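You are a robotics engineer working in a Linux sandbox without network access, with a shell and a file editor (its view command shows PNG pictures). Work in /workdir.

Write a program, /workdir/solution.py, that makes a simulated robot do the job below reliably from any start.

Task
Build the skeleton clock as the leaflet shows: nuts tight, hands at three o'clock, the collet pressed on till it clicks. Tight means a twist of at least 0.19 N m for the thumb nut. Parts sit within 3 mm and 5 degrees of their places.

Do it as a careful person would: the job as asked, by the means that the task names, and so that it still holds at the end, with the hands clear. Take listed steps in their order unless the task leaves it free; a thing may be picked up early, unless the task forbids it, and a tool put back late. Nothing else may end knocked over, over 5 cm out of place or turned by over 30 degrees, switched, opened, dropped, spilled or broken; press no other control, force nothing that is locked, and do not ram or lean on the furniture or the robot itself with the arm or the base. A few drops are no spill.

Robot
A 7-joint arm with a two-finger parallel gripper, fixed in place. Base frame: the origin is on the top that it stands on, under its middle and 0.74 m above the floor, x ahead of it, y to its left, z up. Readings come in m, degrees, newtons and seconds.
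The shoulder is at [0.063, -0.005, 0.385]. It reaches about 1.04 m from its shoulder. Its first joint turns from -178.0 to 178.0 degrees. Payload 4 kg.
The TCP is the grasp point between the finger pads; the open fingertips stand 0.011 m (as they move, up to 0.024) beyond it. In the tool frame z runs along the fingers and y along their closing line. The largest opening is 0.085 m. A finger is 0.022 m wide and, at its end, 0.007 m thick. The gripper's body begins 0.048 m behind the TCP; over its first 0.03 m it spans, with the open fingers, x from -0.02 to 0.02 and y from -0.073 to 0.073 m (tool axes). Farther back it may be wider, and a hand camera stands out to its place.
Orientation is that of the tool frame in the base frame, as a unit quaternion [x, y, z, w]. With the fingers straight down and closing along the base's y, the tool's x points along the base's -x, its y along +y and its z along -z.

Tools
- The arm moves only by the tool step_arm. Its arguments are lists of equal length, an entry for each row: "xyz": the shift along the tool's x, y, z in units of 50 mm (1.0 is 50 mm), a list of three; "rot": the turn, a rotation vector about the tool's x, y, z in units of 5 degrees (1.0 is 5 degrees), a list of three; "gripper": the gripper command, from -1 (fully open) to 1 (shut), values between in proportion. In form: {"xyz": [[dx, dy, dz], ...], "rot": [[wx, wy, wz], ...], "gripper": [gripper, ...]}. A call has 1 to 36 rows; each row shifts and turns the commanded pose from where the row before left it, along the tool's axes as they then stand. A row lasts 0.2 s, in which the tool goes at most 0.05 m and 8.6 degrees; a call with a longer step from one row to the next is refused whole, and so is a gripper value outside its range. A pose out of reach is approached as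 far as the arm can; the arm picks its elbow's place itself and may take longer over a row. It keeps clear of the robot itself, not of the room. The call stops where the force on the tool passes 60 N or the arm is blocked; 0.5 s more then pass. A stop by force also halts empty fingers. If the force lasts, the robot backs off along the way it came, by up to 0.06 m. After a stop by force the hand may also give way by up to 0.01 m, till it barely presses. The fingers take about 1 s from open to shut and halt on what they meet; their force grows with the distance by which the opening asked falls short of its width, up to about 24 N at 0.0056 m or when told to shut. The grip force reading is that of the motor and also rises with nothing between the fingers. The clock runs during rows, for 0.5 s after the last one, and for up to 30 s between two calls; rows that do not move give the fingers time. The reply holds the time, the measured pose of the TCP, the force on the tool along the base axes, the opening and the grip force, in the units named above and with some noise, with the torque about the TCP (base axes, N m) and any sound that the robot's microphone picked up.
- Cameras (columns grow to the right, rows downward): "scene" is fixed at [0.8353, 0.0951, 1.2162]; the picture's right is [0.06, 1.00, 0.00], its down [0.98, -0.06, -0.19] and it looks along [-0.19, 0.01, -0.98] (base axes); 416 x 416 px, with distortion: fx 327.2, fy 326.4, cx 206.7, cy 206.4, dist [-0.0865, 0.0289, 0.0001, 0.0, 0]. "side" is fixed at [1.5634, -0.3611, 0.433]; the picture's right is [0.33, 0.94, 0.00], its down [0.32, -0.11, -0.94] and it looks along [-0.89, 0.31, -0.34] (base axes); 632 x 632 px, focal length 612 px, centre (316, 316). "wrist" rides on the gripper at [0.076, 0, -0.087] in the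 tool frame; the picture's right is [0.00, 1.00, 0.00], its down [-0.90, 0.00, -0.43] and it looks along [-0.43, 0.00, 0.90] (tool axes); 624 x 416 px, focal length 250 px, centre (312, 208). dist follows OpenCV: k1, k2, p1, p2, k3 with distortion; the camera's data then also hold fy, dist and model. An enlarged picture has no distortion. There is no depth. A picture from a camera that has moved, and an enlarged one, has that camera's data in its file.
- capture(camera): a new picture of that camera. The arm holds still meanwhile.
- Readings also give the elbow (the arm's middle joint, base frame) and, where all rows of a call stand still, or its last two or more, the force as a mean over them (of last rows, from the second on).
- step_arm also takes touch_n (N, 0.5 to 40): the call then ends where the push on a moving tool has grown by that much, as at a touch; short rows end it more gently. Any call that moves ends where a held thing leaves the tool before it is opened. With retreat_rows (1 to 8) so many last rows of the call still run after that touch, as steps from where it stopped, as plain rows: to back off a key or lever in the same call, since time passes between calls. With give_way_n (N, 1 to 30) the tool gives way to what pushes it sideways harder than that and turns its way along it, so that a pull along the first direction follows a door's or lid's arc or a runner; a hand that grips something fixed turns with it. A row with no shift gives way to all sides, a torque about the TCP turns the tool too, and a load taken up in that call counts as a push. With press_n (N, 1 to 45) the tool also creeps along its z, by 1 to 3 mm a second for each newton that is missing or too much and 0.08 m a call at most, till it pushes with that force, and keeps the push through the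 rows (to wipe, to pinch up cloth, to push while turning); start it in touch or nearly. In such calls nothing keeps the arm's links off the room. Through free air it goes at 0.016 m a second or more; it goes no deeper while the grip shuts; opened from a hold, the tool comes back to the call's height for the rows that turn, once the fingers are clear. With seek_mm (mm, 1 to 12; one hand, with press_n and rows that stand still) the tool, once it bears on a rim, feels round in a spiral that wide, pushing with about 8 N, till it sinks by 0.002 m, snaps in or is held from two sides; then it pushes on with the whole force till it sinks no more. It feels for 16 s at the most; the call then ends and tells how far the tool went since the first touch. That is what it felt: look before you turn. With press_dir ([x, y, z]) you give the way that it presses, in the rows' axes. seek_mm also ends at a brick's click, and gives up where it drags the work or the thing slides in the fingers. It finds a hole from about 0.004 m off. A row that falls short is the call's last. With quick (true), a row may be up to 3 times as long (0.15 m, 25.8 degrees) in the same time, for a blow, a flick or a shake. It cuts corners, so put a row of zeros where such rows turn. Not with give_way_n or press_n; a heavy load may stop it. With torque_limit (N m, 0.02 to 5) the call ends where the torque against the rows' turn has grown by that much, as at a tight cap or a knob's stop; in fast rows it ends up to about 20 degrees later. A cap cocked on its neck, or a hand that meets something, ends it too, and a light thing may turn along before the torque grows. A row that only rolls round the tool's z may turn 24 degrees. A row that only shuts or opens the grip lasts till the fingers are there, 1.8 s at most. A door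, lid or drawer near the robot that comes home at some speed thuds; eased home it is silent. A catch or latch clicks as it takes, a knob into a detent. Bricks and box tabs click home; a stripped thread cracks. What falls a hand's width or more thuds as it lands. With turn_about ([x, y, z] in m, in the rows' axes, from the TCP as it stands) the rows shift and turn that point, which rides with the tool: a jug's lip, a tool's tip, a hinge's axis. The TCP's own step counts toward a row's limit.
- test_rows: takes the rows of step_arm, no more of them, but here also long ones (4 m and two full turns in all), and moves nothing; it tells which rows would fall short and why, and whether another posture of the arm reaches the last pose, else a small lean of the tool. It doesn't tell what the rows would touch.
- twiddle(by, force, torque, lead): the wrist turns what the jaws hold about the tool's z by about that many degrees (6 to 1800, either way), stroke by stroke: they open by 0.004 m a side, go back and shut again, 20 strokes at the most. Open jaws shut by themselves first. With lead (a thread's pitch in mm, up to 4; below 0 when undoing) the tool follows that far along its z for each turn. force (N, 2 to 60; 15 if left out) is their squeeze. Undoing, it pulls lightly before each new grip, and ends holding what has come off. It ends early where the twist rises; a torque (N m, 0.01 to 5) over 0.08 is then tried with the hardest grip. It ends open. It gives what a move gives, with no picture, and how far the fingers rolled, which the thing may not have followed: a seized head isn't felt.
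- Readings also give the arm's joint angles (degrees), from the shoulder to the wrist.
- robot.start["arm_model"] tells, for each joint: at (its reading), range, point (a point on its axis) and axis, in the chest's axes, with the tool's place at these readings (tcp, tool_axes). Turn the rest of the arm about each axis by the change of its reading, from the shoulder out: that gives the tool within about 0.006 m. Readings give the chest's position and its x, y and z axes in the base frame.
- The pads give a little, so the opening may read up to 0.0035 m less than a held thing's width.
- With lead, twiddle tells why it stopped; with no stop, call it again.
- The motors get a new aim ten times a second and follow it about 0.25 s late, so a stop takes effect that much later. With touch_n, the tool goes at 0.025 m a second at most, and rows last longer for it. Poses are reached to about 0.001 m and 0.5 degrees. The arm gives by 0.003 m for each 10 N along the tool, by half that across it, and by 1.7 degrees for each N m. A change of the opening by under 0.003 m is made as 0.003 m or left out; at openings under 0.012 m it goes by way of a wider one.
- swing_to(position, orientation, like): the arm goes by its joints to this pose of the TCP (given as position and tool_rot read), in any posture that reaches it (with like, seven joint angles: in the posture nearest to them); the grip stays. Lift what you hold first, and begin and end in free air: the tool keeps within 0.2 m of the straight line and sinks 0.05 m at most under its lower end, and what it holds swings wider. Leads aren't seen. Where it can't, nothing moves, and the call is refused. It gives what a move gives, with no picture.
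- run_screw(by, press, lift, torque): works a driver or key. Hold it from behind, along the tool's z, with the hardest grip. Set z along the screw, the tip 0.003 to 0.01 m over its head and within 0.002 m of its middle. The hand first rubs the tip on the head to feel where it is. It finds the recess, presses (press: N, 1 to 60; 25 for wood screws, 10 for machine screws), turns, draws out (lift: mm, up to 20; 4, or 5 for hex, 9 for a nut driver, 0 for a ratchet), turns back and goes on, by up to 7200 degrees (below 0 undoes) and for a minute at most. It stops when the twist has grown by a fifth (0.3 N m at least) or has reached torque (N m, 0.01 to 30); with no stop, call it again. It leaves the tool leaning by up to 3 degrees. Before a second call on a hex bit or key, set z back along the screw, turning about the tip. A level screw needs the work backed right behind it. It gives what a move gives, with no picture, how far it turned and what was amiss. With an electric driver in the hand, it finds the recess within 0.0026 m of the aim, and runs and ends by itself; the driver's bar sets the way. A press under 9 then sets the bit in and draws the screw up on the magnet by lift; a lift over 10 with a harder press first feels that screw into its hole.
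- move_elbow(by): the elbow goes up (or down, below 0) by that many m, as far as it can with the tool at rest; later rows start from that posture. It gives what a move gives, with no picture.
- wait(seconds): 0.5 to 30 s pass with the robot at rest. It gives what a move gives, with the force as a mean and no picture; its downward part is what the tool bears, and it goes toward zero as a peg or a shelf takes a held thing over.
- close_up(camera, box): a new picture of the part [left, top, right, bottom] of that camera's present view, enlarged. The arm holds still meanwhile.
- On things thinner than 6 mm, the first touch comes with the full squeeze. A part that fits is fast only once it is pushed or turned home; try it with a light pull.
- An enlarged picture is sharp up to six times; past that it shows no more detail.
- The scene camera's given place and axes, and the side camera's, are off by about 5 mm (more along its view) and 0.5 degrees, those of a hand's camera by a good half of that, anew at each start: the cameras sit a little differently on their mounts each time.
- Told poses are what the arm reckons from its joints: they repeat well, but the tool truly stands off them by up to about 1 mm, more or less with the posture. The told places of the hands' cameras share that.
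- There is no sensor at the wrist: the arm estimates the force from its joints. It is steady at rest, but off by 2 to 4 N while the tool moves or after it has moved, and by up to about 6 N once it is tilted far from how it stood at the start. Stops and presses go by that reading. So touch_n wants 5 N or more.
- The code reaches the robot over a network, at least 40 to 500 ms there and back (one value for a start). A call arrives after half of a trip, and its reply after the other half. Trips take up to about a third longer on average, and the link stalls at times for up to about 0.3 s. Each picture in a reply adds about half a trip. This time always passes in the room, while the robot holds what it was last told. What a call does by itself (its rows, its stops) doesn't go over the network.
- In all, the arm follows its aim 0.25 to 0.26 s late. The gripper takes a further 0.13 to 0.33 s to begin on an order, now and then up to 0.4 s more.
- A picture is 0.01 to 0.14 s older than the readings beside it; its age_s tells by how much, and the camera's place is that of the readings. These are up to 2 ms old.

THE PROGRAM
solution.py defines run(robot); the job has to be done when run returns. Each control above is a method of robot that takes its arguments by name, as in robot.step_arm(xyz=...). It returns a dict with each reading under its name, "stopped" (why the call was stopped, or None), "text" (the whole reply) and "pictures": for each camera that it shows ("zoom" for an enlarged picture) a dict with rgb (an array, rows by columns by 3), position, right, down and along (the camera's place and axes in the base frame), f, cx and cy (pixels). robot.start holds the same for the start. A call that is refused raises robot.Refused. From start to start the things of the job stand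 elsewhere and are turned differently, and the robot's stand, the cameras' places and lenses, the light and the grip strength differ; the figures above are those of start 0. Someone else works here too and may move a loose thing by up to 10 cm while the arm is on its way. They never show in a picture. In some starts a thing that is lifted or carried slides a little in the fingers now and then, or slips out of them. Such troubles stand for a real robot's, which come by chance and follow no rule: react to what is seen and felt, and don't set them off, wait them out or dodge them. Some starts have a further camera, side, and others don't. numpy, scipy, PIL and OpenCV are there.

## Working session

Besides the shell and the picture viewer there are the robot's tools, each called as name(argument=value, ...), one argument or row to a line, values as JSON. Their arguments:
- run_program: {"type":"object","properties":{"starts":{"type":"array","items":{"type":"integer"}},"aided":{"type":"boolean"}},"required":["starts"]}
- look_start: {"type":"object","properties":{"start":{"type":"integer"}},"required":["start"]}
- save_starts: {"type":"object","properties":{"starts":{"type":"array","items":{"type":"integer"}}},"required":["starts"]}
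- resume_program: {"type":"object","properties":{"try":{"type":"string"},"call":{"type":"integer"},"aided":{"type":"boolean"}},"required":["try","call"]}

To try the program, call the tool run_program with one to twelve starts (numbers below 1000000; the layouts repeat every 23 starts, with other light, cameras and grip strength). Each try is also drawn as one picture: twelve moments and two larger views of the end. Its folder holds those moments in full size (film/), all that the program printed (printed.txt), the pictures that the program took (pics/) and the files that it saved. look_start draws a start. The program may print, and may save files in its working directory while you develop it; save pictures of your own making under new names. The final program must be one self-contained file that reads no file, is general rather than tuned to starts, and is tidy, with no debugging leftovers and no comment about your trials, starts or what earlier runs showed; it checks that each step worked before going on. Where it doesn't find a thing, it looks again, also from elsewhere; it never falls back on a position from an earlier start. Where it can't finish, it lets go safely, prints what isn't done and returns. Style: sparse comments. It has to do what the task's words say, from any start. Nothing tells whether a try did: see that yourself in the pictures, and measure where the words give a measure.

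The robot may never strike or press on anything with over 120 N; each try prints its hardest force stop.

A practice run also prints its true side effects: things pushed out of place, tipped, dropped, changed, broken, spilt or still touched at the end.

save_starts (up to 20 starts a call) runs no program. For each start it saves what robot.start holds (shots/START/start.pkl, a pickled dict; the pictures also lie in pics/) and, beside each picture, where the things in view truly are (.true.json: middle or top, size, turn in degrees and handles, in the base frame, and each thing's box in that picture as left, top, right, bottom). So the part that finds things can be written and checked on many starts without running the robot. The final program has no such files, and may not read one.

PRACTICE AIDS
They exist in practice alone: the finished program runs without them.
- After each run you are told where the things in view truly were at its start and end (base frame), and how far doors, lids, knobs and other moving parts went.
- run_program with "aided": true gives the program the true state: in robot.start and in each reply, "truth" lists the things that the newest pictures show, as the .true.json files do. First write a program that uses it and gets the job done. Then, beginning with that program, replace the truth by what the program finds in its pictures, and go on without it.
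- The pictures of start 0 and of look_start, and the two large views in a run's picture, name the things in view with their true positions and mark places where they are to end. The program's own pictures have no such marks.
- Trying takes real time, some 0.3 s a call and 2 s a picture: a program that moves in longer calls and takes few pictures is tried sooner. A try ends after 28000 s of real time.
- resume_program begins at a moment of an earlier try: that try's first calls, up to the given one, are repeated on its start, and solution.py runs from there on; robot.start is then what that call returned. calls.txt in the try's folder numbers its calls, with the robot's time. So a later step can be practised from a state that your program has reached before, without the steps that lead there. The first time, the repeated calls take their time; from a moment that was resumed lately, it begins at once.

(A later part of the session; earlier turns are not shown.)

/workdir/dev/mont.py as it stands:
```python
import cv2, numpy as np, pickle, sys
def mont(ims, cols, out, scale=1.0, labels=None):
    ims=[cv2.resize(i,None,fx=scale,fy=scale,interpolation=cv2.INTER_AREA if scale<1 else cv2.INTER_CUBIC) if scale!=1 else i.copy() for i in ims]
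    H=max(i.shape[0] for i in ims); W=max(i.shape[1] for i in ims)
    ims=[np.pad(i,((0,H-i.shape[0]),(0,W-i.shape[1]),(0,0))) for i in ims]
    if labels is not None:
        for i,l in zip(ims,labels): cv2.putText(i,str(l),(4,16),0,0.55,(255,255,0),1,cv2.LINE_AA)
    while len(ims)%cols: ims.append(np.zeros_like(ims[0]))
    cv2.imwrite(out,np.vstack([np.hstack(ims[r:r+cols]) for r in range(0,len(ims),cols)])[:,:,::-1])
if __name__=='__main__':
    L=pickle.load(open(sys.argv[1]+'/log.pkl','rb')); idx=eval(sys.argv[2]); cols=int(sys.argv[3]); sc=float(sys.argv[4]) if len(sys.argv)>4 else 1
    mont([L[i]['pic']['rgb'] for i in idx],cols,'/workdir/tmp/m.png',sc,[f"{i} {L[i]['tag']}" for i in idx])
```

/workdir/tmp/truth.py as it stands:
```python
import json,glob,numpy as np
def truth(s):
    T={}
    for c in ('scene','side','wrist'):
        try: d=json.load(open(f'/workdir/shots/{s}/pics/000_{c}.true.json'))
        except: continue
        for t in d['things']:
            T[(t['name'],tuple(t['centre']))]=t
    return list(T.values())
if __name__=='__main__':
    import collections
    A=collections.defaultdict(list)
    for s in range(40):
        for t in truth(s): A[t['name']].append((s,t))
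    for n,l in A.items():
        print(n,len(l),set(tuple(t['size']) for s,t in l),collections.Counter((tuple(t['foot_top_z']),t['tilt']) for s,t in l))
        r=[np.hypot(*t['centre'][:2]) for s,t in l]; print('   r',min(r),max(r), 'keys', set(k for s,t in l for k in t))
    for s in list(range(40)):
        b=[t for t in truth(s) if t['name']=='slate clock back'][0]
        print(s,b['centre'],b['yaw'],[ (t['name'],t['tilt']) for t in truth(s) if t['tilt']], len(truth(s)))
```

```bash
cd /workdir; cat src/c_arm.py src/d_plan.py
```

```text
# ---------------------------------------------------------------- the arm

SHOULDER, UPPER_ARM, FOREARM, HAND = np.array([60.0, 0, 385]), 421.0, 314.0, 310.0
MOUNT = frame(np.array([[0, 1, 0], [-0.9028, 0, -0.43], [-0.43, 0, 0.9028]]).T, (76.2, 0, -86.5))
OPEN, PAD = 85.0, 11.0


class Setback(Exception):
    """A step did not work out; the job takes it up again."""


def tool_at(point, heading, tilt, roll=0.0):
    """The camera's side faces heading; the fingers lean that way by tilt and across it by roll."""
    return at(*point) @ rz(heading) @ rx(180 + roll) @ ry(tilt)


def azimuth(point):
    return bearing(point[:2] - SHOULDER[:2])


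def polar(T):
    """A tool pose as azimuth, radius, height, heading from the azimuth, tilt and roll."""
    tilt, roll = np.degrees([np.arctan2(T[2, 0], -T[2, 2]), np.arcsin(np.clip(-T[2, 1], -1, 1))])
    heading = wrap(bearing(T[:2, 1]) + 90 - azimuth(T[:, 3]))
    return np.array([azimuth(T[:, 3]), flat(T[:3, 3] - SHOULDER), T[2, 3], heading, tilt, roll])


def from_polar(turn, radius, height, heading=0.0, tilt=0.0, roll=0.0):
    return tool_at(carry(at(*SHOULDER[:2]) @ rz(turn), (radius, 0, height)), turn + heading, tilt, roll)


def reachable(T):
    wrist = T[:3, 3] - HAND * T[:3, 2] - SHOULDER
    span = norm(wrist)
    if not 268 < span < UPPER_ARM + FOREARM - 12 or abs(polar(T)[3]) > 155:
        return False
    droop = np.arccos((FOREARM ** 2 + span ** 2 - UPPER_ARM ** 2) / (2 * FOREARM * span))
    slope = np.arcsin(wrist[2] / span) - droop
    forearm = np.r_[np.cos(slope) * wrist[:2] / norm(wrist[:2]), np.sin(slope)]
    return forearm @ T[:3, 2] > np.cos(np.radians(108))


def fingertip(width):
    """How far the fingertips stand beyond the TCP."""
    return 11 + np.sqrt(57.15 ** 2 - (width / 2 - 5.35) ** 2) - 43.4


def hand_boxes(narrow, wide):
    """The room that the hand takes at openings from narrow to wide: corners in (x, |y|, z)."""
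    a, b, tip = narrow / 2, wide / 2, fingertip(narrow)
    return np.array([
        [(-PAD, a, tip - 38), (PAD, b + 8, tip)],
        [(-PAD, a, tip - 38), (PAD, b + 14, tip - 11)],
        [(-20, a, tip - 60), (20, b + 32, tip - 37)],
        [(-20, a, -63), (20, 73, tip - 56)],
        [(-38, 0, -140), (38, 73, -63)],
        [(30, 0, -120), (100, 30, -72)],
        [(-50, 0, -360), (50, 50, -140)]])


@lru_cache(maxsize=None)
def finger_shape(width):
    s = Shape(1.0, None)
    for (x0, y0, z0), (x1, y1, z1) in hand_boxes(width, width)[:5]:
        for a, b in ((y0, y1), (-y1, -y0)):
            s.block(np.array([(x0, a), (x1, a), (x1, b), (x0, b)]), z0, z1)
    return s


def gaps(boxes, points):
    """The distance of each point, given in the tool's frame, from the nearest box."""
    q = np.c_[points[:, 0], np.abs(points[:, 1]), points[:, 2]][:, None]
    return norm(np.maximum(np.maximum(boxes[:, 0] - q, q - boxes[:, 1]), 0), axis=2).min(1)


def lowest(boxes, T):
    up = T[2, :3]
    return T[2, 3] + (np.minimum(boxes[:, 0] * up, boxes[:, 1] * up)[:, ::2].sum(1) - abs(up[1]) * boxes[:, 1, 1]).min()


class Arm:
    """The robot, in the frame that its hand camera measures in."""

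    def __init__(self, robot):
        self.robot, self.skews, self.seating, self.opening = robot, [], np.eye(4), OPEN
        self.note(robot.start)

    def note(self, reply):
        self.reply = reply
        skew = np.median(self.skews[-9:], axis=0) if self.skews else 0
        self.T = frame(Rotation.from_quat(reply['tool_rot']).as_matrix(), 1000 * np.array(reply['position']) + skew)
        self.aim, self.width, self.push = self.T, 1000 * reply['grip_width'], reply['ft_force'][2]
        return reply

    def rows(self, poses, step=45.0, turn=8.0, rest=0):
        shifts, turns, T = [], [], self.aim
        for goal in poses:
            shift, spin = goal[:3, 3] - T[:3, 3], rotvec(inv(T) @ goal)
            n = int(max(norm(shift) / step, norm(spin) / turn)) + 1
            for _ in range(n):
                shifts.append((shift @ T[:3, :3] / n / 50).tolist())
                turns.append((spin / n / 5).tolist())
                T = at(*shift / n) @ T @ rotor(spin / n)
        return shifts + [[0.0] * 3] * rest, turns + [[0.0] * 3] * rest

    def move(self, *poses, step=45.0, turn=8.0, rest=0, **guard):
        """Goes through the poses in straight lines; gives the reason if it was stopped."""
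        shifts, turns = self.rows(poses, step, turn, rest)
        for i in range(0, len(shifts), 36):
            grip = [1 - 2 * self.opening / OPEN] * len(shifts[i:i + 36])
            self.note(self.robot.step_arm(xyz=shifts[i:i + 36], rot=turns[i:i + 36], gripper=grip, **guard))
            if self.reply['stopped']:
                return self.reply['stopped']
        if max(self.miss(poses[-1])) < 2.5:
            self.aim = midway(self.T, poses[-1])

    def shift(self, x=0.0, y=0.0, z=0.0, **how):
        return self.move(at(x, y, z) @ self.aim, **how)

    def miss(self, goal):
        return norm(goal[:3, 3] - self.T[:3, 3]), norm(rotvec(inv(self.T) @ goal))

    def settle(self, goal, within=0.4):
        for _ in range(4):
            distance, angle = self.miss(goal)
            if distance < within and angle < 0.35:
                break
            self.move(goal, step=15, rest=2)

    def lower(self, depth, step=4.0):
        """Goes down till it bears on something; tells whether it does."""
        goal, idle = self.aim[2, 3] - depth, self.push
        for _ in range(4):
            if not self.shift(z=goal - self.aim[2, 3], step=step, rest=2, touch_n=8) or self.push > idle + 4:
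                break
        return self.push > idle + 2.5

    def straighten(self):
        """Raises the elbow where it has drifted aside."""
        if abs(self.reply['joint angles'][2]) > 30:
            self.note(self.robot.move_elbow(by=0.2))

    def grip(self, opening):
        self.opening = opening
        self.shift()

    def look(self, point=None, half=None):
        """A picture from the hand, enlarged to show about half mm around point."""
        box = np.array([0, 0, 624, 416])
        if point is not None:
            view = Picture(np.zeros((1, 1, 3)), 250, (312, 208), self.T @ MOUNT)
            size = np.clip(half * view.f / max(view.depth(point), 30), 42, 208) * np.array([1.5, 1])
            middle = np.clip(view.project(point), size, box[2:] - size)
            box = np.round(np.r_[middle - size, middle + size])
        picture = Picture.taken(self.robot.close_up(camera='wrist', box=[int(v) for v in box])['pictures']['zoom'])
        self.T = picture.T @ inv(MOUNT)
        self.skews.append(self.T[:3, 3] - 1000 * np.array(self.reply['position']))
        picture.T = picture.T @ self.seating
        picture.blockers = [(finger_shape(round(self.width)), self.T)]
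        return picture

    def overview(self):
        tiles = []
        for u, v in 136 * np.indices((3, 3)).reshape(2, -1).T:
            reply = self.robot.close_up(camera='scene', box=[int(u), int(v), int(u) + 144, int(v) + 144])
            tiles.append(Picture.taken(reply['pictures']['zoom']))
        return stitched(tiles)


# ---------------------------------------------------------------- planning

# A place to pinch: its middle, its width, how far the fingers may pass it, the direction of a bar.
Hold = namedtuple('Hold', 'point width depth along', defaults=[None])
HUB = Hold((0, 0, 40), 12, 10)
BOSS = [Hold((0, 0, 6.3), 14, 4.5), Hold((0, 0, 8.3), 14, 3)]
HOLDS = {
    'pillar': [Hold((0, 0, 36), 15.8, 14)], 'nut': [Hold((0, 0, 7), 24.8, 4.5)], 'collet': [Hold((0, 0, 6), 13.8, 4.5)],
    'barrel': [HUB, Hold((0, 0, 15.3), 71.4, 7)], 'copper gear': [HUB, Hold((0, 0, 22), 61.4, 7)],
    'brass gear': [HUB, Hold((0, 0, 27), 51.4, 7)], 'escape gear': [HUB, Hold((0, 0, 32), 43, 7)],
    'anchor': [HUB, Hold((0, 0, 16), 12, 10)], 'bell': [Hold((0, 0, 24.5), 14, 3), Hold((0, 0, 4), 51.4, 3)],
    'hour hand': BOSS, 'minute hand': BOSS, 'plate': [Hold((0, -22, 2), 12, 4.5, 90)],
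    'ring': [Hold((0, -22.7, 8.5), 6, 4.5, 90), Hold((23, 0, 8.5), 6, 4.5, 0), Hold((-23, 0, 8.5), 6, 4.5, 0)],
}
PLAY = 7.0
DEPTHS = [(11, 14), (11, 10), (11, 7), (11, 4.5), (8, 6), (8, 4.5), (11, 3), (6, 4.5), (8, 3), (5, 3), (4, 2)]
MOST_TILT = {'nut': 3, 'collet': 3, 'plate': 27, 'ring': 27}


@lru_cache(maxsize=None)
def bulk(name):
    shape = SHAPES[name]
    _, first = np.unique(np.floor(shape.cloud[:, :3] / (1.6 * shape.pitch)), axis=0, return_index=True)
    return shape.cloud[first, :3]


def stand_points():
    plate = np.mgrid[0:134:7, -128:223:7, 68:101:16].reshape(3, -1).T
    column = [circle(30) * 55 + (60, 0, z) for z in range(100, 440, 15)]
    foot = [circle(100) * 125 + (0, 0, z) for z in range(0, 68, 10)]
    return np.concatenate([plate, *column, *foot])


class Thing:
    def __init__(self, name, T):
        self.name, self.shape, self.T = name, SHAPES[name], T
        self.fitted, self.doubt, self.trouble = False, 5.0, 0

    @property
    def middle(self):
        return carry(self.T, self.shape.middle)

    @property
    def points(self):
        return carry(self.T, bulk(self.name))

    @property
    def obstacle(self):
        """Its points, and the margin to keep from them."""
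        if self.name == 'tray':
            return self.points - 2.5 * UP, 2.0
        return self.points, self.doubt + 10 * (self.name == 'leaflet')


class Room:
    """What the hand has to keep clear of."""
    STAND = stand_points()

    def __init__(self, things=(), bumps=()):
        self.parts = [(self.STAND, 6.0)] + [(bump, 1.0) for bump in bumps] + [thing.obstacle for thing in things]
        self.balls = np.array([(*p.mean(0), norm(p - p.mean(0), axis=1).max() + margin) for p, margin in self.parts])

    def crowding(self, T, boxes, least=0.7, easy=8.0):
        """A cost for nearness to things, infinite where the hand comes nearer than least."""
        back, cost = inv(T), 0.0
        low, high = boxes[:, 0].min(0), boxes[:, 1].max(0)
        low[1] = -high[1]
        for i in np.nonzero(gaps(boxes, carry(back, self.balls[:, :3])) < self.balls[:, 3] + easy)[0]:
            points, margin = carry(back, self.parts[i][0]), self.parts[i][1]
            points = points[((points > low - easy - margin) & (points < high + easy + margin)).all(1)]
            gap = gaps(boxes, points).min(initial=1e3) - margin
            if gap < least:
                return np.inf
            cost += max(0, easy - gap) ** 2 / easy
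        return cost

    def clear(self, T, boxes, least):
        return self.crowding(T, boxes, least, least) < np.inf

    def in_sight(self, eye, point):
        ray = eye - point
        for points, _ in self.parts:
            along = (points - point) @ ray / (ray @ ray)
            if ((norm(points - point - np.outer(along, ray), axis=1) < 14) & (along > 0.25) & (along < 1)).any():
                return False
        return True

    def route(self, start, goal, boxes):
        """Poses from start to goal: up, across at the lowest height that is clear, and down."""
        def column(end, height):
            """Where to go up or down, so as to miss the stand's overhang."""
            for out in (0, 40, 80):
                foot = end + (0, out, 0, 0, 0, 0)
                if all(stand.clear(from_polar(*foot[:2], z, *foot[3:]), boxes, 0.5) for z in np.linspace(end[2], height, 6)):
                    return foot
            return end

        stand, ends = Room(), (polar(start), polar(goal))
        least = 75 if flat(goal[:, 3] - start[:, 3]) > 160 else 18
        for height in max(start[2, 3], goal[2, 3]) + np.array([0, 20, 45, 75, 110, 150, 200, 260]):
            a, b = (column(end, height) for end in ends)
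            change = np.abs(b - a) * (np.radians(max(a[1], b[1])), 1, 0, 5, 5, 5)
            n = int(max(norm(change[:2]), norm(change[3:])) / 38) + 1
            across = [from_polar(*c[:2], height, *c[3:]) for c in np.linspace(a, b, n + 1)]
            if all(lowest(boxes, T) > least and self.clear(T, boxes, 10) for T in across[1:-1]):
                if all(self.clear(T, boxes, 0.5) for T in (across[0], across[-1])):
                    break
        return [from_polar(*a)] * (a[1] > ends[0][1]) + across + [from_polar(*b)] * (b[1] > ends[1][1]) + [goal]


def squared(held, hold):
    """The pose in the tool that a thing takes once the fingers have shut on it."""
    if hold.along is None:
        axis = held[:3, 2]
        aligned = axis * (1, 0, 1)
    else:
        axis = (held @ rz(hold.along))[:3, 1]
        aligned = axis * (0, 1, 0)
    point = carry(held, hold.point)
    turn = Rotation.align_vectors([aligned], [axis])[0].as_matrix()
    return frame(turn, point * (1, 0, 1)) @ at(*-point) @ held


class Grasp:
    """A tool pose at a thing, with the thing's pose in the tool and where it is to go."""

    def __init__(self, thing, hold, tool):
        self.thing, self.hold, self.tool, self.held = thing, hold, tool, inv(tool) @ thing.T
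        self.opening = float(np.clip(hold.width + PLAY, 14, OPEN))
        self.boxes = hand_boxes(hold.width + 2.2, self.opening + 1)
        self.cost = self.goal = self.aside = None
        self.tries = 0


def awkwardness(T):
    heading, tilt, roll = polar(T)[3:]
    return (heading / 50) ** 2 + (1 + abs(heading) / 90) * abs(tilt) / 8 + abs(roll)


def pinch(thing, hold, floor, heading, tilt, roll):
    """The deepest grasp from that direction that is clear of the thing's other pieces and of the floor."""
    for across, depth in DEPTHS:
        if depth <= hold.depth and (across == PAD or tilt):
            offset = at((PAD - across) * np.sign(tilt), 0, depth - fingertip(hold.width))
            grasp = Grasp(thing, hold, tool_at(carry(thing.T, hold.point), heading, tilt, roll) @ offset)
            if not reachable(grasp.tool):
                break
            if lowest(grasp.boxes, grasp.tool) > floor + 1.4:
                if gaps(grasp.boxes, carry(grasp.held, bulk(thing.name))).min() > 0.5:
                    grasp.cost = 0.5 * (PAD - across) + 6 * (1 - depth / hold.depth)
                    grasp.held = squared(grasp.held, hold)
                    return grasp


def grasps(thing, room, tilt):
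    floor = min(thing.points[:, 2].min(), TRAY_TOP + 1) if thing.name == 'plate' else thing.points[:, 2].min()
    for rank, hold in enumerate(HOLDS[thing.name]):
        if hold.along is not None:
            ways = [(yaw(thing.T) + hold.along + a, roll) for a in (0, 180) for roll in (0, -5, 5, -9, 9)]
        elif 12 < lean(thing.T) < 168:
            ways = [(bearing(thing.T[:2, 2]) + a, 0) for a in (0, 180)]
        elif rank and lean(thing.T) < 90:
            continue
        else:
            ways = [(azimuth(thing.middle) + a, 0) for a in range(-150, 151, 15)]
        for heading, roll in ways:
            grasp = pinch(thing, hold, floor, heading, tilt, roll)
            if grasp and reachable(at(z=50) @ grasp.tool):
                grasp.cost += 2 * rank + awkwardness(grasp.tool) + room.crowding(grasp.tool, grasp.boxes)
                if grasp.cost < np.inf and all(room.clear(at(z=z) @ grasp.tool, grasp.boxes, 0.7) for z in (20, 50)):
                    yield grasp


def seats(pose, grasp):
    """The poses in which the held thing looks as it does at its seat."""
    return [pose @ rz(a) for a in range(0, 360, grasp.thing.shape.period or 15)]


def rests(spots, slant, grasp):
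    """Poses in which the held thing, leaning by slant, rests on one of the spots."""
    across, poses = grasp.held[1, :3] * (1, 1, 0), []
    for sign in (1, -1) if slant else (1,):
        T = rz(-90 - bearing(across)) @ rotor(sign * slant * across / norm(across)) @ at(*-grasp.thing.shape.middle)
        T = at(z=-carry(T, bulk(grasp.thing.name))[:, 2].min()) @ T
        if (T @ inv(grasp.held))[2, 2] < -0.4:
            poses += [at(*spot) @ rz(azimuth(spot) + a) @ T for spot in spots for a in range(-90, 91, 30)]
    return poses


def best_goal(grasp, goals, room, most_tilt):
    """The cost and the pose of the handiest of these goals for the held thing."""
    best, back = (np.inf, None), inv(grasp.held)
    for cost, i in sorted((awkwardness(goal @ back), i) for i, goal in enumerate(goals)):
        T = goals[i] @ back
        if cost > best[0] or 180 - lean(T) > most_tilt:
            break
        floor = carry(goals[i], bulk(grasp.thing.name))[:, 2].min() - 10 * (grasp.thing.name == 'plate')
        if reachable(T) and reachable(at(z=70) @ T) and lowest(grasp.boxes, T) > floor + 0.7:
            best = min(best, (cost + room.crowding(T, grasp.boxes), goals[i]), key=lambda pair: pair[0])
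    return best


def plan(thing, goals, room, most_tilt, now):
    """The handiest grasp that takes the thing to one of goals(grasp), or None."""
    best = None
    for tilt in sorted(range(-45, 66, 5), key=abs):
        if best and abs(tilt) / (4 if lean(thing.T) < 12 else 8) > best.cost:
            break
        options = list(grasps(thing, room, tilt))
        for grasp in options:
            grasp.cost += abs(polar(grasp.tool)[3] - polar(now)[3]) / 60
        for grasp in sorted(options, key=lambda g: g.cost)[:None if thing.shape.period == 360 else 4]:
            if not best or grasp.cost < best.cost:
                cost, grasp.goal = best_goal(grasp, goals(grasp), room, most_tilt)
                grasp.cost += cost
                if grasp.cost < (best.cost if best else np.inf):
                    best = grasp
    return best
```

```bash
cd /workdir; cat src/e_job.py src/z_run.py; cat dev/tail.py; cat dev/build.sh
```

```text
# ---------------------------------------------------------------- the job

SMALL = ['barrel', 'copper gear', 'brass gear', 'escape gear', 'anchor', 'bell', 'hour hand', 'minute hand',
         'collet'] + 4 * ['pillar', 'nut']
STEPS = [('pillar', at(*spot, SLATE_TOP), 79) for spot in STUDS] + [
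    ('barrel', at(*BARREL, SLATE_TOP), 77),
    ('copper gear', at(*CENTRE, SLATE_TOP), 108),
    ('brass gear', at(*THIRD, SLATE_TOP), 71),
    ('escape gear', at(*ESCAPE, SLATE_TOP), 71),
    ('anchor', at(*ANCHOR, SLATE_TOP), 71),
    ('plate', at(z=PLATE_TOP - 4), 108),
    ('bell', at(*POST, 34), 68),
    *[('nut', at(*spot, PLATE_TOP), 79) for spot in STUDS],
    ('ring', at(z=PLATE_TOP), 108),
    ('hour hand', at(z=78) @ rz(-90), 108),
    ('minute hand', at(z=88), 108),
    ('collet', at(z=98), 108),
]


def plain(name):
    """The score from which a thing of this kind counts as seen."""
    return 0.62 if SHAPES[name].tint else 0.33


class Job:
    def __init__(self, robot):
        self.arm, self.things, self.bumps, self.spots = Arm(robot), [], [], []
        self.slate = self.held = None

    def room(self, without=None):
        return Room([t for t in self.things if t is not without], self.bumps)

    def loose(self, name=None):
        return [t for t in self.things if t.name in HOLDS and not t.fitted and name in (None, t.name)]

    def boxes(self):
        boxes = hand_boxes(0, max(self.arm.width, self.arm.opening))
        if self.held:
            thing, grasp = self.held
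            points = carry(grasp.held, bulk(thing.name))
            points[:, 1] = np.abs(points[:, 1])
            boxes = np.r_[boxes, [[points.min(0) * (1, 0, 1), points.max(0)]]]
        return boxes

    def travel(self, goal):
        arm = self.arm
        if arm.reply['elbow'][2] < 0.42 or abs(arm.reply['joint angles'][2]) > 45:
            arm.note(arm.robot.move_elbow(by=0.2))
        route = self.room(self.held and self.held[0]).route(arm.T, goal, self.boxes())
        stopped = arm.move(*route, step=40, rest=3)
        if stopped or arm.miss(goal)[0] > 4 or arm.miss(goal)[1] > 3:
            raise Setback(f'the arm did not get there ({stopped})')

    def look(self, point=None, half=None):
        picture = self.arm.look(point, half)
        if self.held:
            self.held[0].T = self.arm.T @ self.held[1].held
        near = self.arm.T[:3, 3] if point is None else point
        picture.blockers += [(t.shape, t.T) for t in self.things
                             if t.name not in ('tray', 'leaflet') and norm(t.middle - near) < t.shape.radius + 90]
        return picture

    def support(self, point):
        inside = [(np.abs(carry(inv(t.T), point)[:2]) < (137, 160)).all() for t in self.things if t.name == 'tray']
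        return TRAY_TOP if any(inside) else 0.0

    # -- finding things

    def survey(self):
        arm = self.arm
        azimuth = np.clip(polar(arm.T)[0], -40, 40)
        arm.opening = 40
        arm.shift(z=max(0, 380 - arm.T[2, 3]))
        self.travel(from_polar(azimuth, 240, 450, 0, 0))
        picture = arm.overview()
        found = discover(picture, ['slate', 'leaflet'], (450, 0), 700, 0.7)
        slate = next(T for _, name, T in found if name == 'slate')
        bare = Picture(picture.rgb, picture.f, picture.centre, picture.T)
        for view in (picture, bare):
            keep_to_table(view, slate)
        found += discover(bare, ['tray', 'tray'], slate[:2, 3], 500, 0.6)
        found += discover(picture, ['plate', 'ring'], slate[:2, 3], 650, 0.7)
        found += discover(picture, SMALL, slate[:2, 3], 700, 0.42)
        self.things = [Thing(name, T) for _, name, T in found]
        self.slate = next(t for t in self.things if t.name == 'slate')
        for thing in self.things:
            thing.T = at(z=(0 if thing.name not in HOLDS else 21 if thing.name == 'plate' else self.support(thing.middle)) - thing.T[2, 3]) @ thing.T
        return found

    def calibrate(self):
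        """Measures the slate, and how the camera sits on the hand, from several sides."""
        slate, pictures, poses = self.slate, [], []
        guess, middle = slate.T, carry(slate.T, (0, 30, 40))
        for heading, tilt, height in ((-75, 0, 220), (0, 12, 200), (75, 0, 220), (0, -15, 260)):
            T = tool_at(middle, bearing(middle - SHOULDER) + heading, tilt) @ at(-35, 0, 40 - height)
            while self.room().crowding(T, self.boxes(), 15, 15) == np.inf:
                T = at(z=20) @ T
            self.travel(T)
            pictures.append(self.arm.look(middle, 150))
            turns = [slate.T @ rz(a) for a in (-2, 0, 2)]
            slate.T = fit(pictures[-1:], slate.shape, search(pictures[-1], slate.shape, turns, 35, coarse=0.3)[0][1], FLAT, 2.5)
        before = pictures[0].T
        slate.T = fit(pictures, slate.shape, slate.T, freedom((10, 10, 0.4), (0.05, 0.05, 5)), 3.0, mount=freedom((3,) * 3, (0.4,) * 3))
        self.arm.seating = inv(before) @ pictures[0].T
        slate.doubt = 0.0
        for thing in self.things:
            if thing is not slate:
                thing.T = at(*(slate.middle - carry(guess, slate.shape.middle)) * (1, 1, 0)) @ thing.T

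    def track_slate(self, pictures, first):
        slate = self.slate
        T = fit(pictures, slate.shape, slate.T, freedom((3, 3, 0.7), (0.03, 0.03, 1)), first)
        for thing in self.things:
            if thing.fitted:
                thing.T = T @ inv(slate.T) @ thing.T
        slate.T = T

    def refresh(self, picture, thing):
        """Brings the loose things around this one up to date."""
        for other in sorted(self.things, key=lambda t: -t.shape.radius):
            if other.fitted or other is self.slate or norm(other.middle - thing.middle) > other.shape.radius + 70:
                continue
            if other is thing or picture.shows(picture.project(other.middle)) or other.name == 'tray':
                shape = other.shape
                picture.blockers = picture.blockers[:1]
                poses = [other.T]
                if other is thing and lean(other.T) < 7:
                    poses = standing(shape, other.middle - shape.middle[2] * UP)
                coarse = min(1, 2.5 / shape.grain)
                T = search(picture, shape, poses, 22 if other is thing else 12, coarse=coarse)[0][1]
                T = fit([picture], shape, T, FLAT, shape.grain * coarse, 0.5)
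                if rate([picture], shape, T) > plain(other.name):
                    other.T, other.doubt = T, 1.0
                elif other is thing:
                    raise Setback(f'the {thing.name} is not where it was')

    def triangulate(self, thing, pictures):
        shape, rays = thing.shape, []
        for picture in pictures:
            T = search(picture, shape, [thing.T], 14, coarse=0.7)[0][1]
            ray = carry(T, shape.middle) - picture.T[:3, 3]
            rays.append((np.eye(3) - np.outer(ray, ray) / (ray @ ray), picture.T[:3, 3]))
        weak = 0.01 * np.eye(3)
        point = np.linalg.solve(sum(A for A, _ in rays) + weak, sum(A @ eye for A, eye in rays) + weak @ thing.middle)
        T = fit(pictures, shape, at(*point - thing.middle) @ thing.T, LOOSE, shape.grain * 0.7)
        if lean(T) < 4:
            T = fit(pictures, shape, levelled(T), UPRIGHT, 0.5)
        if min(rate([picture], shape, T) for picture in pictures) < plain(thing.name):
            raise Setback(f'the views of the {thing.name} disagree')
        thing.T, thing.doubt = T, 0.3

    # -- moving things

    def choose_grasp(self, thing, seat):
        room = self.room(thing)
        options = plan(thing, alike_turns(thing.shape, self.slate.T @ seat), room, MOST_TILT.get(thing.name, 51), self.arm.T)
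        if not options:
            raise Setback(f'no way to take the {thing.name}')
        return options[0]

    def over(self, thing, grasp, gap):
        """The grasp's pose, raised till the fingertips are that far above the thing."""
        return at(z=thing.points[:, 2].max() + gap - lowest(grasp.boxes[:1], grasp.tool)) @ grasp.tool

    def examine(self, thing, seat):
        arm = self.arm
        grasp = self.choose_grasp(thing, seat)
        arm.opening = 60
        room, above = self.room(), self.over(thing, grasp, 60)
        sides = [at(z=z) @ above @ at(-15, y, 0) for z in (0, 30, 70, 120) for y in (-85, 85)]
        sides = [T for T in sides if reachable(T) and room.crowding(T, self.boxes(), 10, 10) < np.inf] or [above]
        self.travel(min(sides[:2], key=lambda T: arm.miss(T)[0] + 5 * T[2, 3]))
        first = self.look(thing.middle, max(75, thing.shape.radius + 20))
        self.refresh(first, thing)
        grasp = self.choose_grasp(thing, seat)
        arm.opening = grasp.hold.width + 20
        self.travel(self.over(thing, grasp, 25))
        second = self.look(thing.middle, thing.shape.radius + 18)
        second.blockers = [b for b in second.blockers if b[1] is not thing.T]
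        self.triangulate(thing, [first, second])
        return self.choose_grasp(thing, seat)

    def take(self, thing, grasp):
        arm = self.arm
        arm.opening = max(grasp.hold.width + PLAY, 14)
        above = self.over(thing, grasp, 6)
        if arm.miss(above)[1] > 20:
            self.travel(self.over(thing, grasp, 25))
        arm.move(above, step=20, rest=2)
        arm.settle(above, 0.6)
        stopped = arm.move(grasp.tool, step=5, rest=1, touch_n=9)
        if stopped and arm.T[2, 3] > grasp.tool[2, 3] + 1.5:
            arm.shift(z=30)
            raise Setback(f'the fingers met something beside the {thing.name}')
        arm.settle(grasp.tool, 0.7)
        arm.grip(0)
        held = inv(arm.T) @ thing.T
        grasp.held = at(y=-carry(held, grasp.hold.point)[1]) @ held
        if not grasp.hold.width - 5 < arm.width < grasp.hold.width + 2:
            arm.grip(grasp.hold.width + PLAY + 3)
            arm.shift(z=40)
            raise Setback(f'the fingers missed the {thing.name}')
        self.held = thing, grasp
        arm.shift(z=22, step=8)

    def gauge(self, pictures):
        """Measures how the held thing sits between the fingers."""
        (thing, grasp), arm = self.held, self.arm
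        if arm.width < grasp.hold.width - 5:
            self.held = None
            raise Setback(f'the {thing.name} slipped out')
        T = fit(pictures, thing.shape, arm.T @ grasp.held, freedom((0.5, 0.5, 1.0), (0.7, 3, 1), arm.T), 0.8)
        thing.T, grasp.held = T, inv(arm.T) @ T

    def align(self, seat, top):
        """Brings the held thing over its pins."""
        (thing, grasp), arm = self.held, self.arm
        spin = rz(yaw(inv(self.slate.T @ seat) @ grasp.goal))

        def hover(height):
            return self.slate.T @ at(z=height - seat[2, 3]) @ seat @ spin @ inv(grasp.held)

        self.travel(hover(128))
        high = self.look()
        self.gauge([high])
        self.track_slate([high], 2.0)
        arm.move(hover(top + 5), step=15, rest=3)
        close, wide = self.look(thing.middle, thing.shape.radius + 12), self.look()
        self.gauge([close])
        self.track_slate([high, wide, close], 0.8)
        arm.settle(hover(top + 3))
        return hover(seat[2, 3])

    def release(self):
        (thing, grasp), arm = self.held, self.arm
        thing.T, self.held = arm.T @ grasp.held, None
        arm.grip(max(grasp.hold.width + PLAY, 14))
        arm.shift(z=max(thing.points[:, 2].max() + 25, 0) - lowest(grasp.boxes[:1], arm.T), step=12, rest=2)

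    def insert(self, seat, top):
        (thing, grasp), arm = self.held, self.arm
        goal = self.align(seat, top)
        if thing.name == 'nut':
            raise SystemExit
        arm.shift(z=goal[2, 3] - 1.5 - arm.T[2, 3], step=4, rest=1, touch_n=8)
        self.release()
        picture = self.look(thing.middle, thing.shape.radius + 20)
        picture.blockers = [b for b in picture.blockers if b[1] is not thing.T]
        T = fit([picture], thing.shape, thing.T, freedom((0.4, 0.4, 3), (0.5, 0.5, 5)), 0.8)
        thing.T, thing.fitted, thing.doubt = T, True, 0.3

    def install(self, name, seat, top):
        thing = min(self.loose(name), key=lambda t: norm(t.middle - self.slate.T[:3, 3]))
        grasp = self.examine(thing, seat)
        self.take(thing, grasp)
        self.insert(seat, top)


def run(robot):
    job = Job(robot)
    job.survey()
    job.calibrate()
    for step in STEPS:
        job.install(*step)


# ---- development hooks
import pickle as _pk, time as _tm, os as _os, json as _js, traceback as _tb
np.set_printoptions(precision=1, suppress=True, linewidth=200)
_OPT=_js.load(open('/workdir/dev/opt.json')); _LOG=[]; _N=[0]; _T=[0.0]; _F=open('trace.txt','w',buffering=1)
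def _say(*a): print(f'[{_N[0]} {_T[0]:.0f}s]',*a,file=_F)
class _Proxy:
    def __init__(s,r): s._r=r; s.start=r.start; s.Refused=r.Refused
    def __getattr__(s,k):
        f=getattr(s._r,k)
        def g(**kw):
            _N[0]+=1
            try: o=f(**kw)
            except Exception as e: _say('REFUSED',k,e); raise
            _T[0]=o.get('time_s',_T[0]); ex={a:b for a,b in kw.items() if a not in('xyz','rot','gripper','box')}
            if k!='close_up':
                skip=('time_s','position','tool_rot','ft_force','moment','grip_width','grip_force','joint angles','elbow','chest position','chest axes','text','pictures','stopped','truth','mean force',"joints allow a turn about the tool's z of")
                _say('   ',k,len(kw.get('xyz',())),ex or '',*((np.array(o['position'])*1000,'F',np.array(o['ft_force']),'w %.1f'%(o['grip_width']*1000),np.round(o['joint angles']).astype(int)) if 'position' in o else ()),o.get('stopped') or '',{a:b for a,b in o.items() if a not in skip} or '')
            elif _N[0]<16 and _N[0]>12: _say(list(o))
            return o
        return g
_taken=Picture.taken.__func__
def _tk(cls,shot): p=_taken(cls,shot); p.n=_N[0]; return p
Picture.taken=classmethod(_tk)
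_fit=fit
def fit(pictures,shape,T,free,*a,**k):
    R=_fit(pictures,shape,T,free,*a,**k); import sys as _s; who=_s._getframe(1).f_code.co_name
    if who!='best_in':
        name=[n for n,s in SHAPES.items() if s is shape][0]; sc=[rate([p],shape,R) for p in pictures]
        _say('fit',who,name,'#%d'%len(_LOG),R[:3,3],'yaw %.1f lean %.1f'%(yaw(R),lean(R)),'moved',R[:3,3]-T[:3,3],'%.1f'%norm(rotvec(inv(T)@R)),'score',' '.join('%.2f'%x for x in sc))
        _LOG.append(dict(who=who,name=name,T0=T,T=R,pics=[(getattr(p,'n',-1),p.T,p.f,p.centre,[([n for n,s in SHAPES.items() if s is b][:1] or round(b.blocks[0][1][0]*-2),W) for b,W in p.blockers]) for p in pictures]))
    return R
def _wrap(name,after=None,before=None):
    f=getattr(Job,name)
    def g(self,*a,**k):
        if before: before(self,*a)
        t0=_tm.process_time(); r=f(self,*a,**k)
        if after: after(self,r,_tm.process_time()-t0,*a)
        return r
    setattr(Job,name,g)
def _save(self,*a):
    r=self.arm.robot; self.arm.robot=None; rep=self.arm.reply; self.arm.reply={k:v for k,v in rep.items() if k!='pictures'}
    st=dict(self.__dict__); st['arm']=dict(self.arm.__dict__); st['things']=[{k:v for k,v in t.__dict__.items() if k!='shape'} for t in self.things]; st['slate']=self.things.index(self.slate); st['held']=None
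    _pk.dump(st,open(f'state_{_N[0]}.pkl','wb')); self.arm.robot=r; _pk.dump(_LOG,open('fits.pkl','wb')); _say('STEP',a[0],'cpu %.0f'%_tm.process_time())
_wrap('install',before=_save)
_wrap('survey',lambda s,r,t,*a:_say('survey %.0fs'%t,' '.join(f'{n}:{sc:.2f}' for sc,n,T in r or ())))
_wrap('calibrate',lambda s,r,t:_say('seating',s.arm.seating[:3,3],rotvec(s.arm.seating)*10))
_wrap('choose_grasp',lambda s,r,t,*a:_say('grasp %.1fs cost %.1f'%(t,r.cost),polar(r.tool),'->',polar(r.goal@inv(r.held)),'hold at',carry(r.held,r.hold.point)-(0,0,fingertip(r.hold.width)),'aside' if r.aside else ''))
_wrap('release',before=lambda s,*a:_say('release at',(inv(s.slate.T)@s.arm.T@s.held[1].held)[:3,3]))
_wrap('insert',lambda s,r,t,*a:_say('seated',*[(t.name,(inv(s.slate.T)@t.T)[:3,3],round(yaw(inv(s.slate.T)@t.T),1)) for t in s.things if t.fitted and norm((inv(s.slate.T)@t.T)[:3,3]-a[0][:3,3])<4]))
_lk=Arm.look
def _look(s,*a):
    p=_lk(s,*a); _keep(p); _say('    look p%d f %.0f'%(p.n,p.f)); return p
Arm.look=_look
def _keep(p): p.n=_N[0]; _pk.dump((p.rgb,p.f,p.centre,p.T),open(f'v{p.n}.pkl','wb'))
_ov=Arm.overview
def _overview(s,*a):
    p=_ov(s,*a); _keep(p); _say('overview p%d'%p.n); return p
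Arm.overview=_overview
_si=Setback.__init__
def _sb(self,*a): _say('SETBACK',*a); Exception.__init__(self,*a)
Setback.__init__=_sb
def _load(robot,path):
    st=_pk.load(open(path,'rb')); job=Job(robot); a=st.pop('arm'); a['robot']=robot; job.arm.__dict__.update(a); job.arm.note(robot.start)
    ts=[]
    for d in st.pop('things'): t=Thing(d['name'],d['T']); t.__dict__.update(d); ts.append(t)
    job.__dict__.update(st); job.things=ts; job.slate=ts[st['slate']]; _N[0]=int(path.split('_')[-1][:-4]); return job
_run=run
def run(robot):
    robot=_Proxy(robot)
    try:
        if _OPT.get('script'): exec(open(_OPT["script"]).read(),{**globals(),"robot":robot})
        elif _OPT.get('state'):
            job=_load(robot,_OPT['state'])
            for step in STEPS[sum(t.fitted for t in job.things):_OPT.get('until')]: job.install(*step)
        else: _run(robot)
    except BaseException: _say(_tb.format_exc()); print(_tb.format_exc()[-300:])
    _pk.dump(_LOG,open('fits.pkl','wb')); _say('END cpu %.0f'%_tm.process_time())
#!/bin/sh
# build.sh '{"state":...}'  -> development build;  build.sh final -> plain build
cd /workdir; cat src/[a-z]_*.py > solution.py
if [ "$1" != final ]; then cat dev/tail.py >> solution.py; echo "${1:-{\}}" > dev/opt.json; fi
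python3 -c "import ast;ast.parse(open('solution.py').read())"; wc -l solution.py
```

```bash
cd /workdir; cat dev/lib.py; cat dev/see.py; cat dev/tr.sh; ls runs tmp | head -100; cat dev/s1.py
```

```text
import glob as _g, pickle, sys, time, json
for _f in sorted(_g.glob('/workdir/src/[a-y]_*.py')): exec(compile(open(_f).read(),_f,'exec'))
sys.path[:0]=['/workdir/dev','/workdir/tmp']
from mont import mont
from truth import truth
np.set_printoptions(precision=2, suppress=True, linewidth=170)
KIND={'slate clock back':'slate','clock pillar':'pillar','spring barrel':'barrel','large copper gear':'copper gear','small brass gear':'brass gear','steel escape gear':'escape gear','pallet anchor':'anchor','pierced clock plate':'plate','clock bell':'bell','thumb nut':'nut','chapter ring':'ring','hour hand':'hour hand','minute hand':'minute hand'}
OFF={'slate':(0,38),'plate':(0,5),'anchor':(0,-8),'hour hand':(0,15.5),'minute hand':(0,26.5)}
def true_poses(s):
    out=[]
    for t in truth(s):
        k=KIND.get(t['name'],t['name']); o=OFF.get(k,(0,0))
        out.append((k,at(t['centre'][0]*1000,t['centre'][1]*1000,t['foot_top_z'][0]*1000)@rz(t['yaw'])@at(-o[0],-o[1]),t['tilt']))
    return out
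def draw(pic,items,zoom=1,around=None,half=None,gamma=0.7):
    rgb=pic.rgb; c=np.zeros(2)
    if around is not None:
        h=int(half*pic.f/pic.depth(around)); c=np.round(pic.project(around)).astype(int)-h; rgb=window(rgb,c,(2*h,2*h)); zoom=zoom/(2*h)
    im=cv2.resize(rgb,None,fx=zoom,fy=zoom,interpolation=cv2.INTER_CUBIC); im=(255*(im/255.)**gamma).astype(np.uint8)
    for sh,T in items:
        X,uv,n=pic.outline(sh,T)
        for p,q in zip((uv-c+.5)*zoom-.5,n):
            t=np.array([q[1],-q[0]])*1.0; cv2.line(im,tuple(((p-t)*16).astype(int)),tuple(((p+t)*16).astype(int)),(255,0,255),1,cv2.LINE_AA,4)
    return im
def oldlog(run):
    L=pickle.load(open(f'/workdir/runs/{run}/log.pkl','rb')); return L,[Picture.taken(l['pic']) for l in L]
def picfile(run,n):
    f=_g.glob(f'/workdir/runs/{run}*/pics/{n:03d}_zoom.png')[0]; return f
def shot(run,n):
    f=picfile(run,n); j=json.load(open(f[:-3]+'json')); j['rgb']=np.ascontiguousarray(cv2.imread(f)[:,:,::-1]); return Picture.taken(j)
def mosaics(run):
    ns=sorted(int(f.split('/')[-1].split('_')[0]) for f in _g.glob(f'/workdir/runs/{run}*/pics/*_zoom.json'))
    ns=[n for n in ns if cv2.imread(picfile(run,n)).shape[1]==416] if len(ns)<40 else [n for n in ns[:12] if cv2.imread(picfile(run,n)).shape[1]==416]
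    return stitched([shot(run,n) for n in ns[:9]])
def fits(run): return pickle.load(open(_g.glob(f'/workdir/runs/{run}*/fits.pkl')[0],'rb'))
def fitpics(run,e,src=None):
    out=[]
    for n,T,f,c,bl in e['pics']:
        try: p=shot(run,n)
        except IndexError: p=shot(src,n)
        p.T=T; p.blockers=[(SHAPES[b[0]] if isinstance(b,list) else finger_shape(abs(b)),W) for b,W in bl]; out.append(p)
    return out

def pic(run,n):
    return Picture(*pickle.load(open(_g.glob(f'/workdir/runs/{run}*/v{n}.pkl')[0],'rb')))
def fitpics(run,e):
    out=[]
    for n,T,f,c,bl in e['pics']:
        p=pic(run,n); p.T=T; p.blockers=[(SHAPES[b[0]] if isinstance(b,list) else finger_shape(abs(b)),W) for b,W in bl]; out.append(p)
    return out
def rect(p,T,half,k=12):
    g=(np.indices((2*half*k,)*2).transpose(2,1,0)+.5)/k-half; g[...,1]*=-1
    uv=p.project(carry(T,np.dstack([g,0*g[...,0]]).reshape(-1,3))).reshape(*g.shape)
    return cv2.remap(p.rgb,np.float32(uv),None,cv2.INTER_CUBIC)
# see.py RUN fitindex[:pic][w] ...   overlays of logged fits (w = whole picture);  pN = plain picture N
exec(open('/workdir/dev/lib.py').read())
run=sys.argv[1]; ims=[]; labs=[]; L=None
for a in sys.argv[2:]:
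    if a[0]=='p': ims.append(draw(pic(run,int(a[1:])),[],0.8)); labs.append(a); continue
    L=L or fits(run); whole=a.endswith('w'); a=a.rstrip('w'); i,_,k=a.partition(':'); e=L[int(i)]; sh=SHAPES[e['name']]; ps=fitpics(run,e)
    for p in ([ps[int(k)]] if k else ps):
        ims.append(draw(p,[(sh,e['T'])],0.8) if whole else draw(p,[(sh,e['T'])],333,carry(e['T'],sh.middle),sh.radius*1.25+3)); labs.append(f"{i} {e['who']} {e['name']}")
mont(ims,min(len(ims),1500//max(i.shape[1] for i in ims)),'/workdir/tmp/m.png',1,labs)
#!/bin/sh
# tr.sh RUN [pattern]  condensed trace
cat /workdir/runs/$1*/trace.txt | sed -e 's/the force on the tool changed by as much as was asked.*/TOUCH/' -e 's/np.float64//g; s/array//g; s/  */ /g' | grep -E "${2:-.}" | cut -c1-${3:-190}
runs:
003_start10
004_start10
005_start10
006_start0
007_start10
008_start1
008_start11
008_start13
008_start14
009_start1
009_start13
009_start14
010_start17
011_start17
012_start17
013_start17
014_start17
015_start17
016_start17
017_start17
018_start17

tmp:
__pycache__
a.png
all_scene0.png
all_scene1.png
all_side0.png
all_side1.png
b.png
c006.pkl
c007.pkl
m.png
m1.png
state_247.pkl
truth.py
x.py
job=_load(robot,'/workdir/runs/015_start17/state_272.pkl'); arm=job.arm; _N[0]=298
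def w(tag):
    m=[arm.note(robot._r.wait(seconds=0.5))['moment'][2] for i in range(10)]; _say('M',tag,'mz %.3f sd %.3f'%(np.mean(m),np.std(m)),'yaw %.1f'%bearing(arm.T[:2,0]),'w %.1f'%arm.width)
def see(): arm.look(arm.T[:3,3]-(0,0,18),20)
w('open'); see()
for tq in (0.25,0.32,0.4,0.5):
    r=arm.note(robot.twiddle(by=90,force=15,torque=tq,lead=1.0)); see()
    arm.grip(0)
    for i in range(2):
        robot.step_arm(xyz=[[0,0,0]]*2,rot=[[0,0,0.25]]*2,gripper=[1,1]); w(i)
    arm.grip(36); see()
```

View /workdir/start0/pics/000_scene.png

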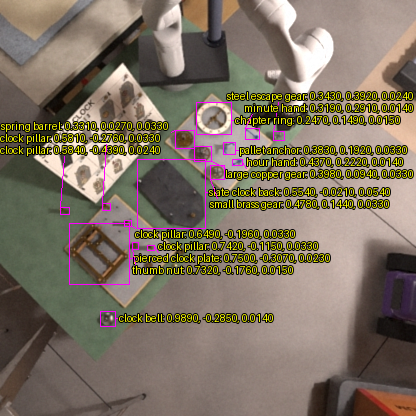

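```bash
cd /workdir; for r in 011 012 013 014 015 016 017; do dev/tr.sh $r 'fit (gauge|insert)' 400 | sed -E 's/^\[[^]]*\] fit ([a-z]+) ([a-z ]+) #.*score/\1 \2/' | tr '\n' ';'; echo; done; dev/tr.sh 015 'twiddle' 420 | head -5; ls runs/015_start17 | head -30; tail -3 runs/015_start17/calls.txt | cut -c1-300
```

```text
gauge pillar 0.86;gauge pillar 0.86;insert pillar 0.93;gauge pillar 0.80;gauge pillar 0.85;insert pillar 0.87;gauge pillar 0.85;gauge pillar 0.84;insert pillar 0.90;gauge pillar 0.89;gauge pillar 0.89;insert pillar 0.86;gauge barrel 0.86;gauge barrel 0.81;insert barrel 1.02;gauge copper gear 0.71;gauge copper gear 0.74;insert copper gear 0.84;gauge brass gear 0.61;gauge brass gear 0.68;insert brass gear 0.82;

gauge escape gear 0.30;gauge escape gear 0.31;insert escape gear 0.42;gauge anchor 0.93;gauge anchor 0.89;insert anchor 1.08;
gauge plate 0.94;gauge plate 0.94;insert plate 0.97;
gauge bell 0.63;gauge bell 0.71;insert bell 0.82;gauge nut 0.90;gauge nut 0.87;
gauge ring 0.71;gauge ring 0.75;insert ring 0.80;

[293 543s] twiddle 0 {'by': 1800, 'force': 15, 'torque': 0.25, 'lead': 1.0} [498.7 -37.1 98.2] F [ 0.3 -0.7 -0.5] w 37.6 [ 28 54 51 110 -60 47 -161] {'fingers rolled': 930.0, 'strokes': 6}
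[295 603s] twiddle 0 {'by': 1800, 'force': 15, 'torque': 0.25, 'lead': 1.0} [498.6 -36.7 96.6] F [ 0.4 -0.8 0.4] w 37.6 [ 28 55 51 109 -59 47 -164] {'fingers rolled': 720.0, 'strokes': 5}
[297 658s] twiddle 0 {'by': 1800, 'force': 15, 'torque': 0.25, 'lead': 1.0} [499. -36.6 95.6] F [ 0. -0.9 0.3] w 37.2 [ 19 50 36 109 -47 38 -104] the twist at the wrist rose to the torque asked for {'fingers rolled': 502.0, 'strokes': 5}
calls.txt
film
film.png
fits.pkl
pics
printed.txt
solution.py
state_247.pkl
state_272.pkl
trace.txt
v249.pkl
v251.pkl
v261.pkl
v263.pkl
v264.pkl
v272.pkl
v274.pkl
v276.pkl
v284.pkl
v286.pkl
v287.pkl
v292.pkl
v294.pkl
v296.pkl
v298.pkl
296 603.6 s close_up
297 658.1 s twiddle
298 658.3 s close_up
```

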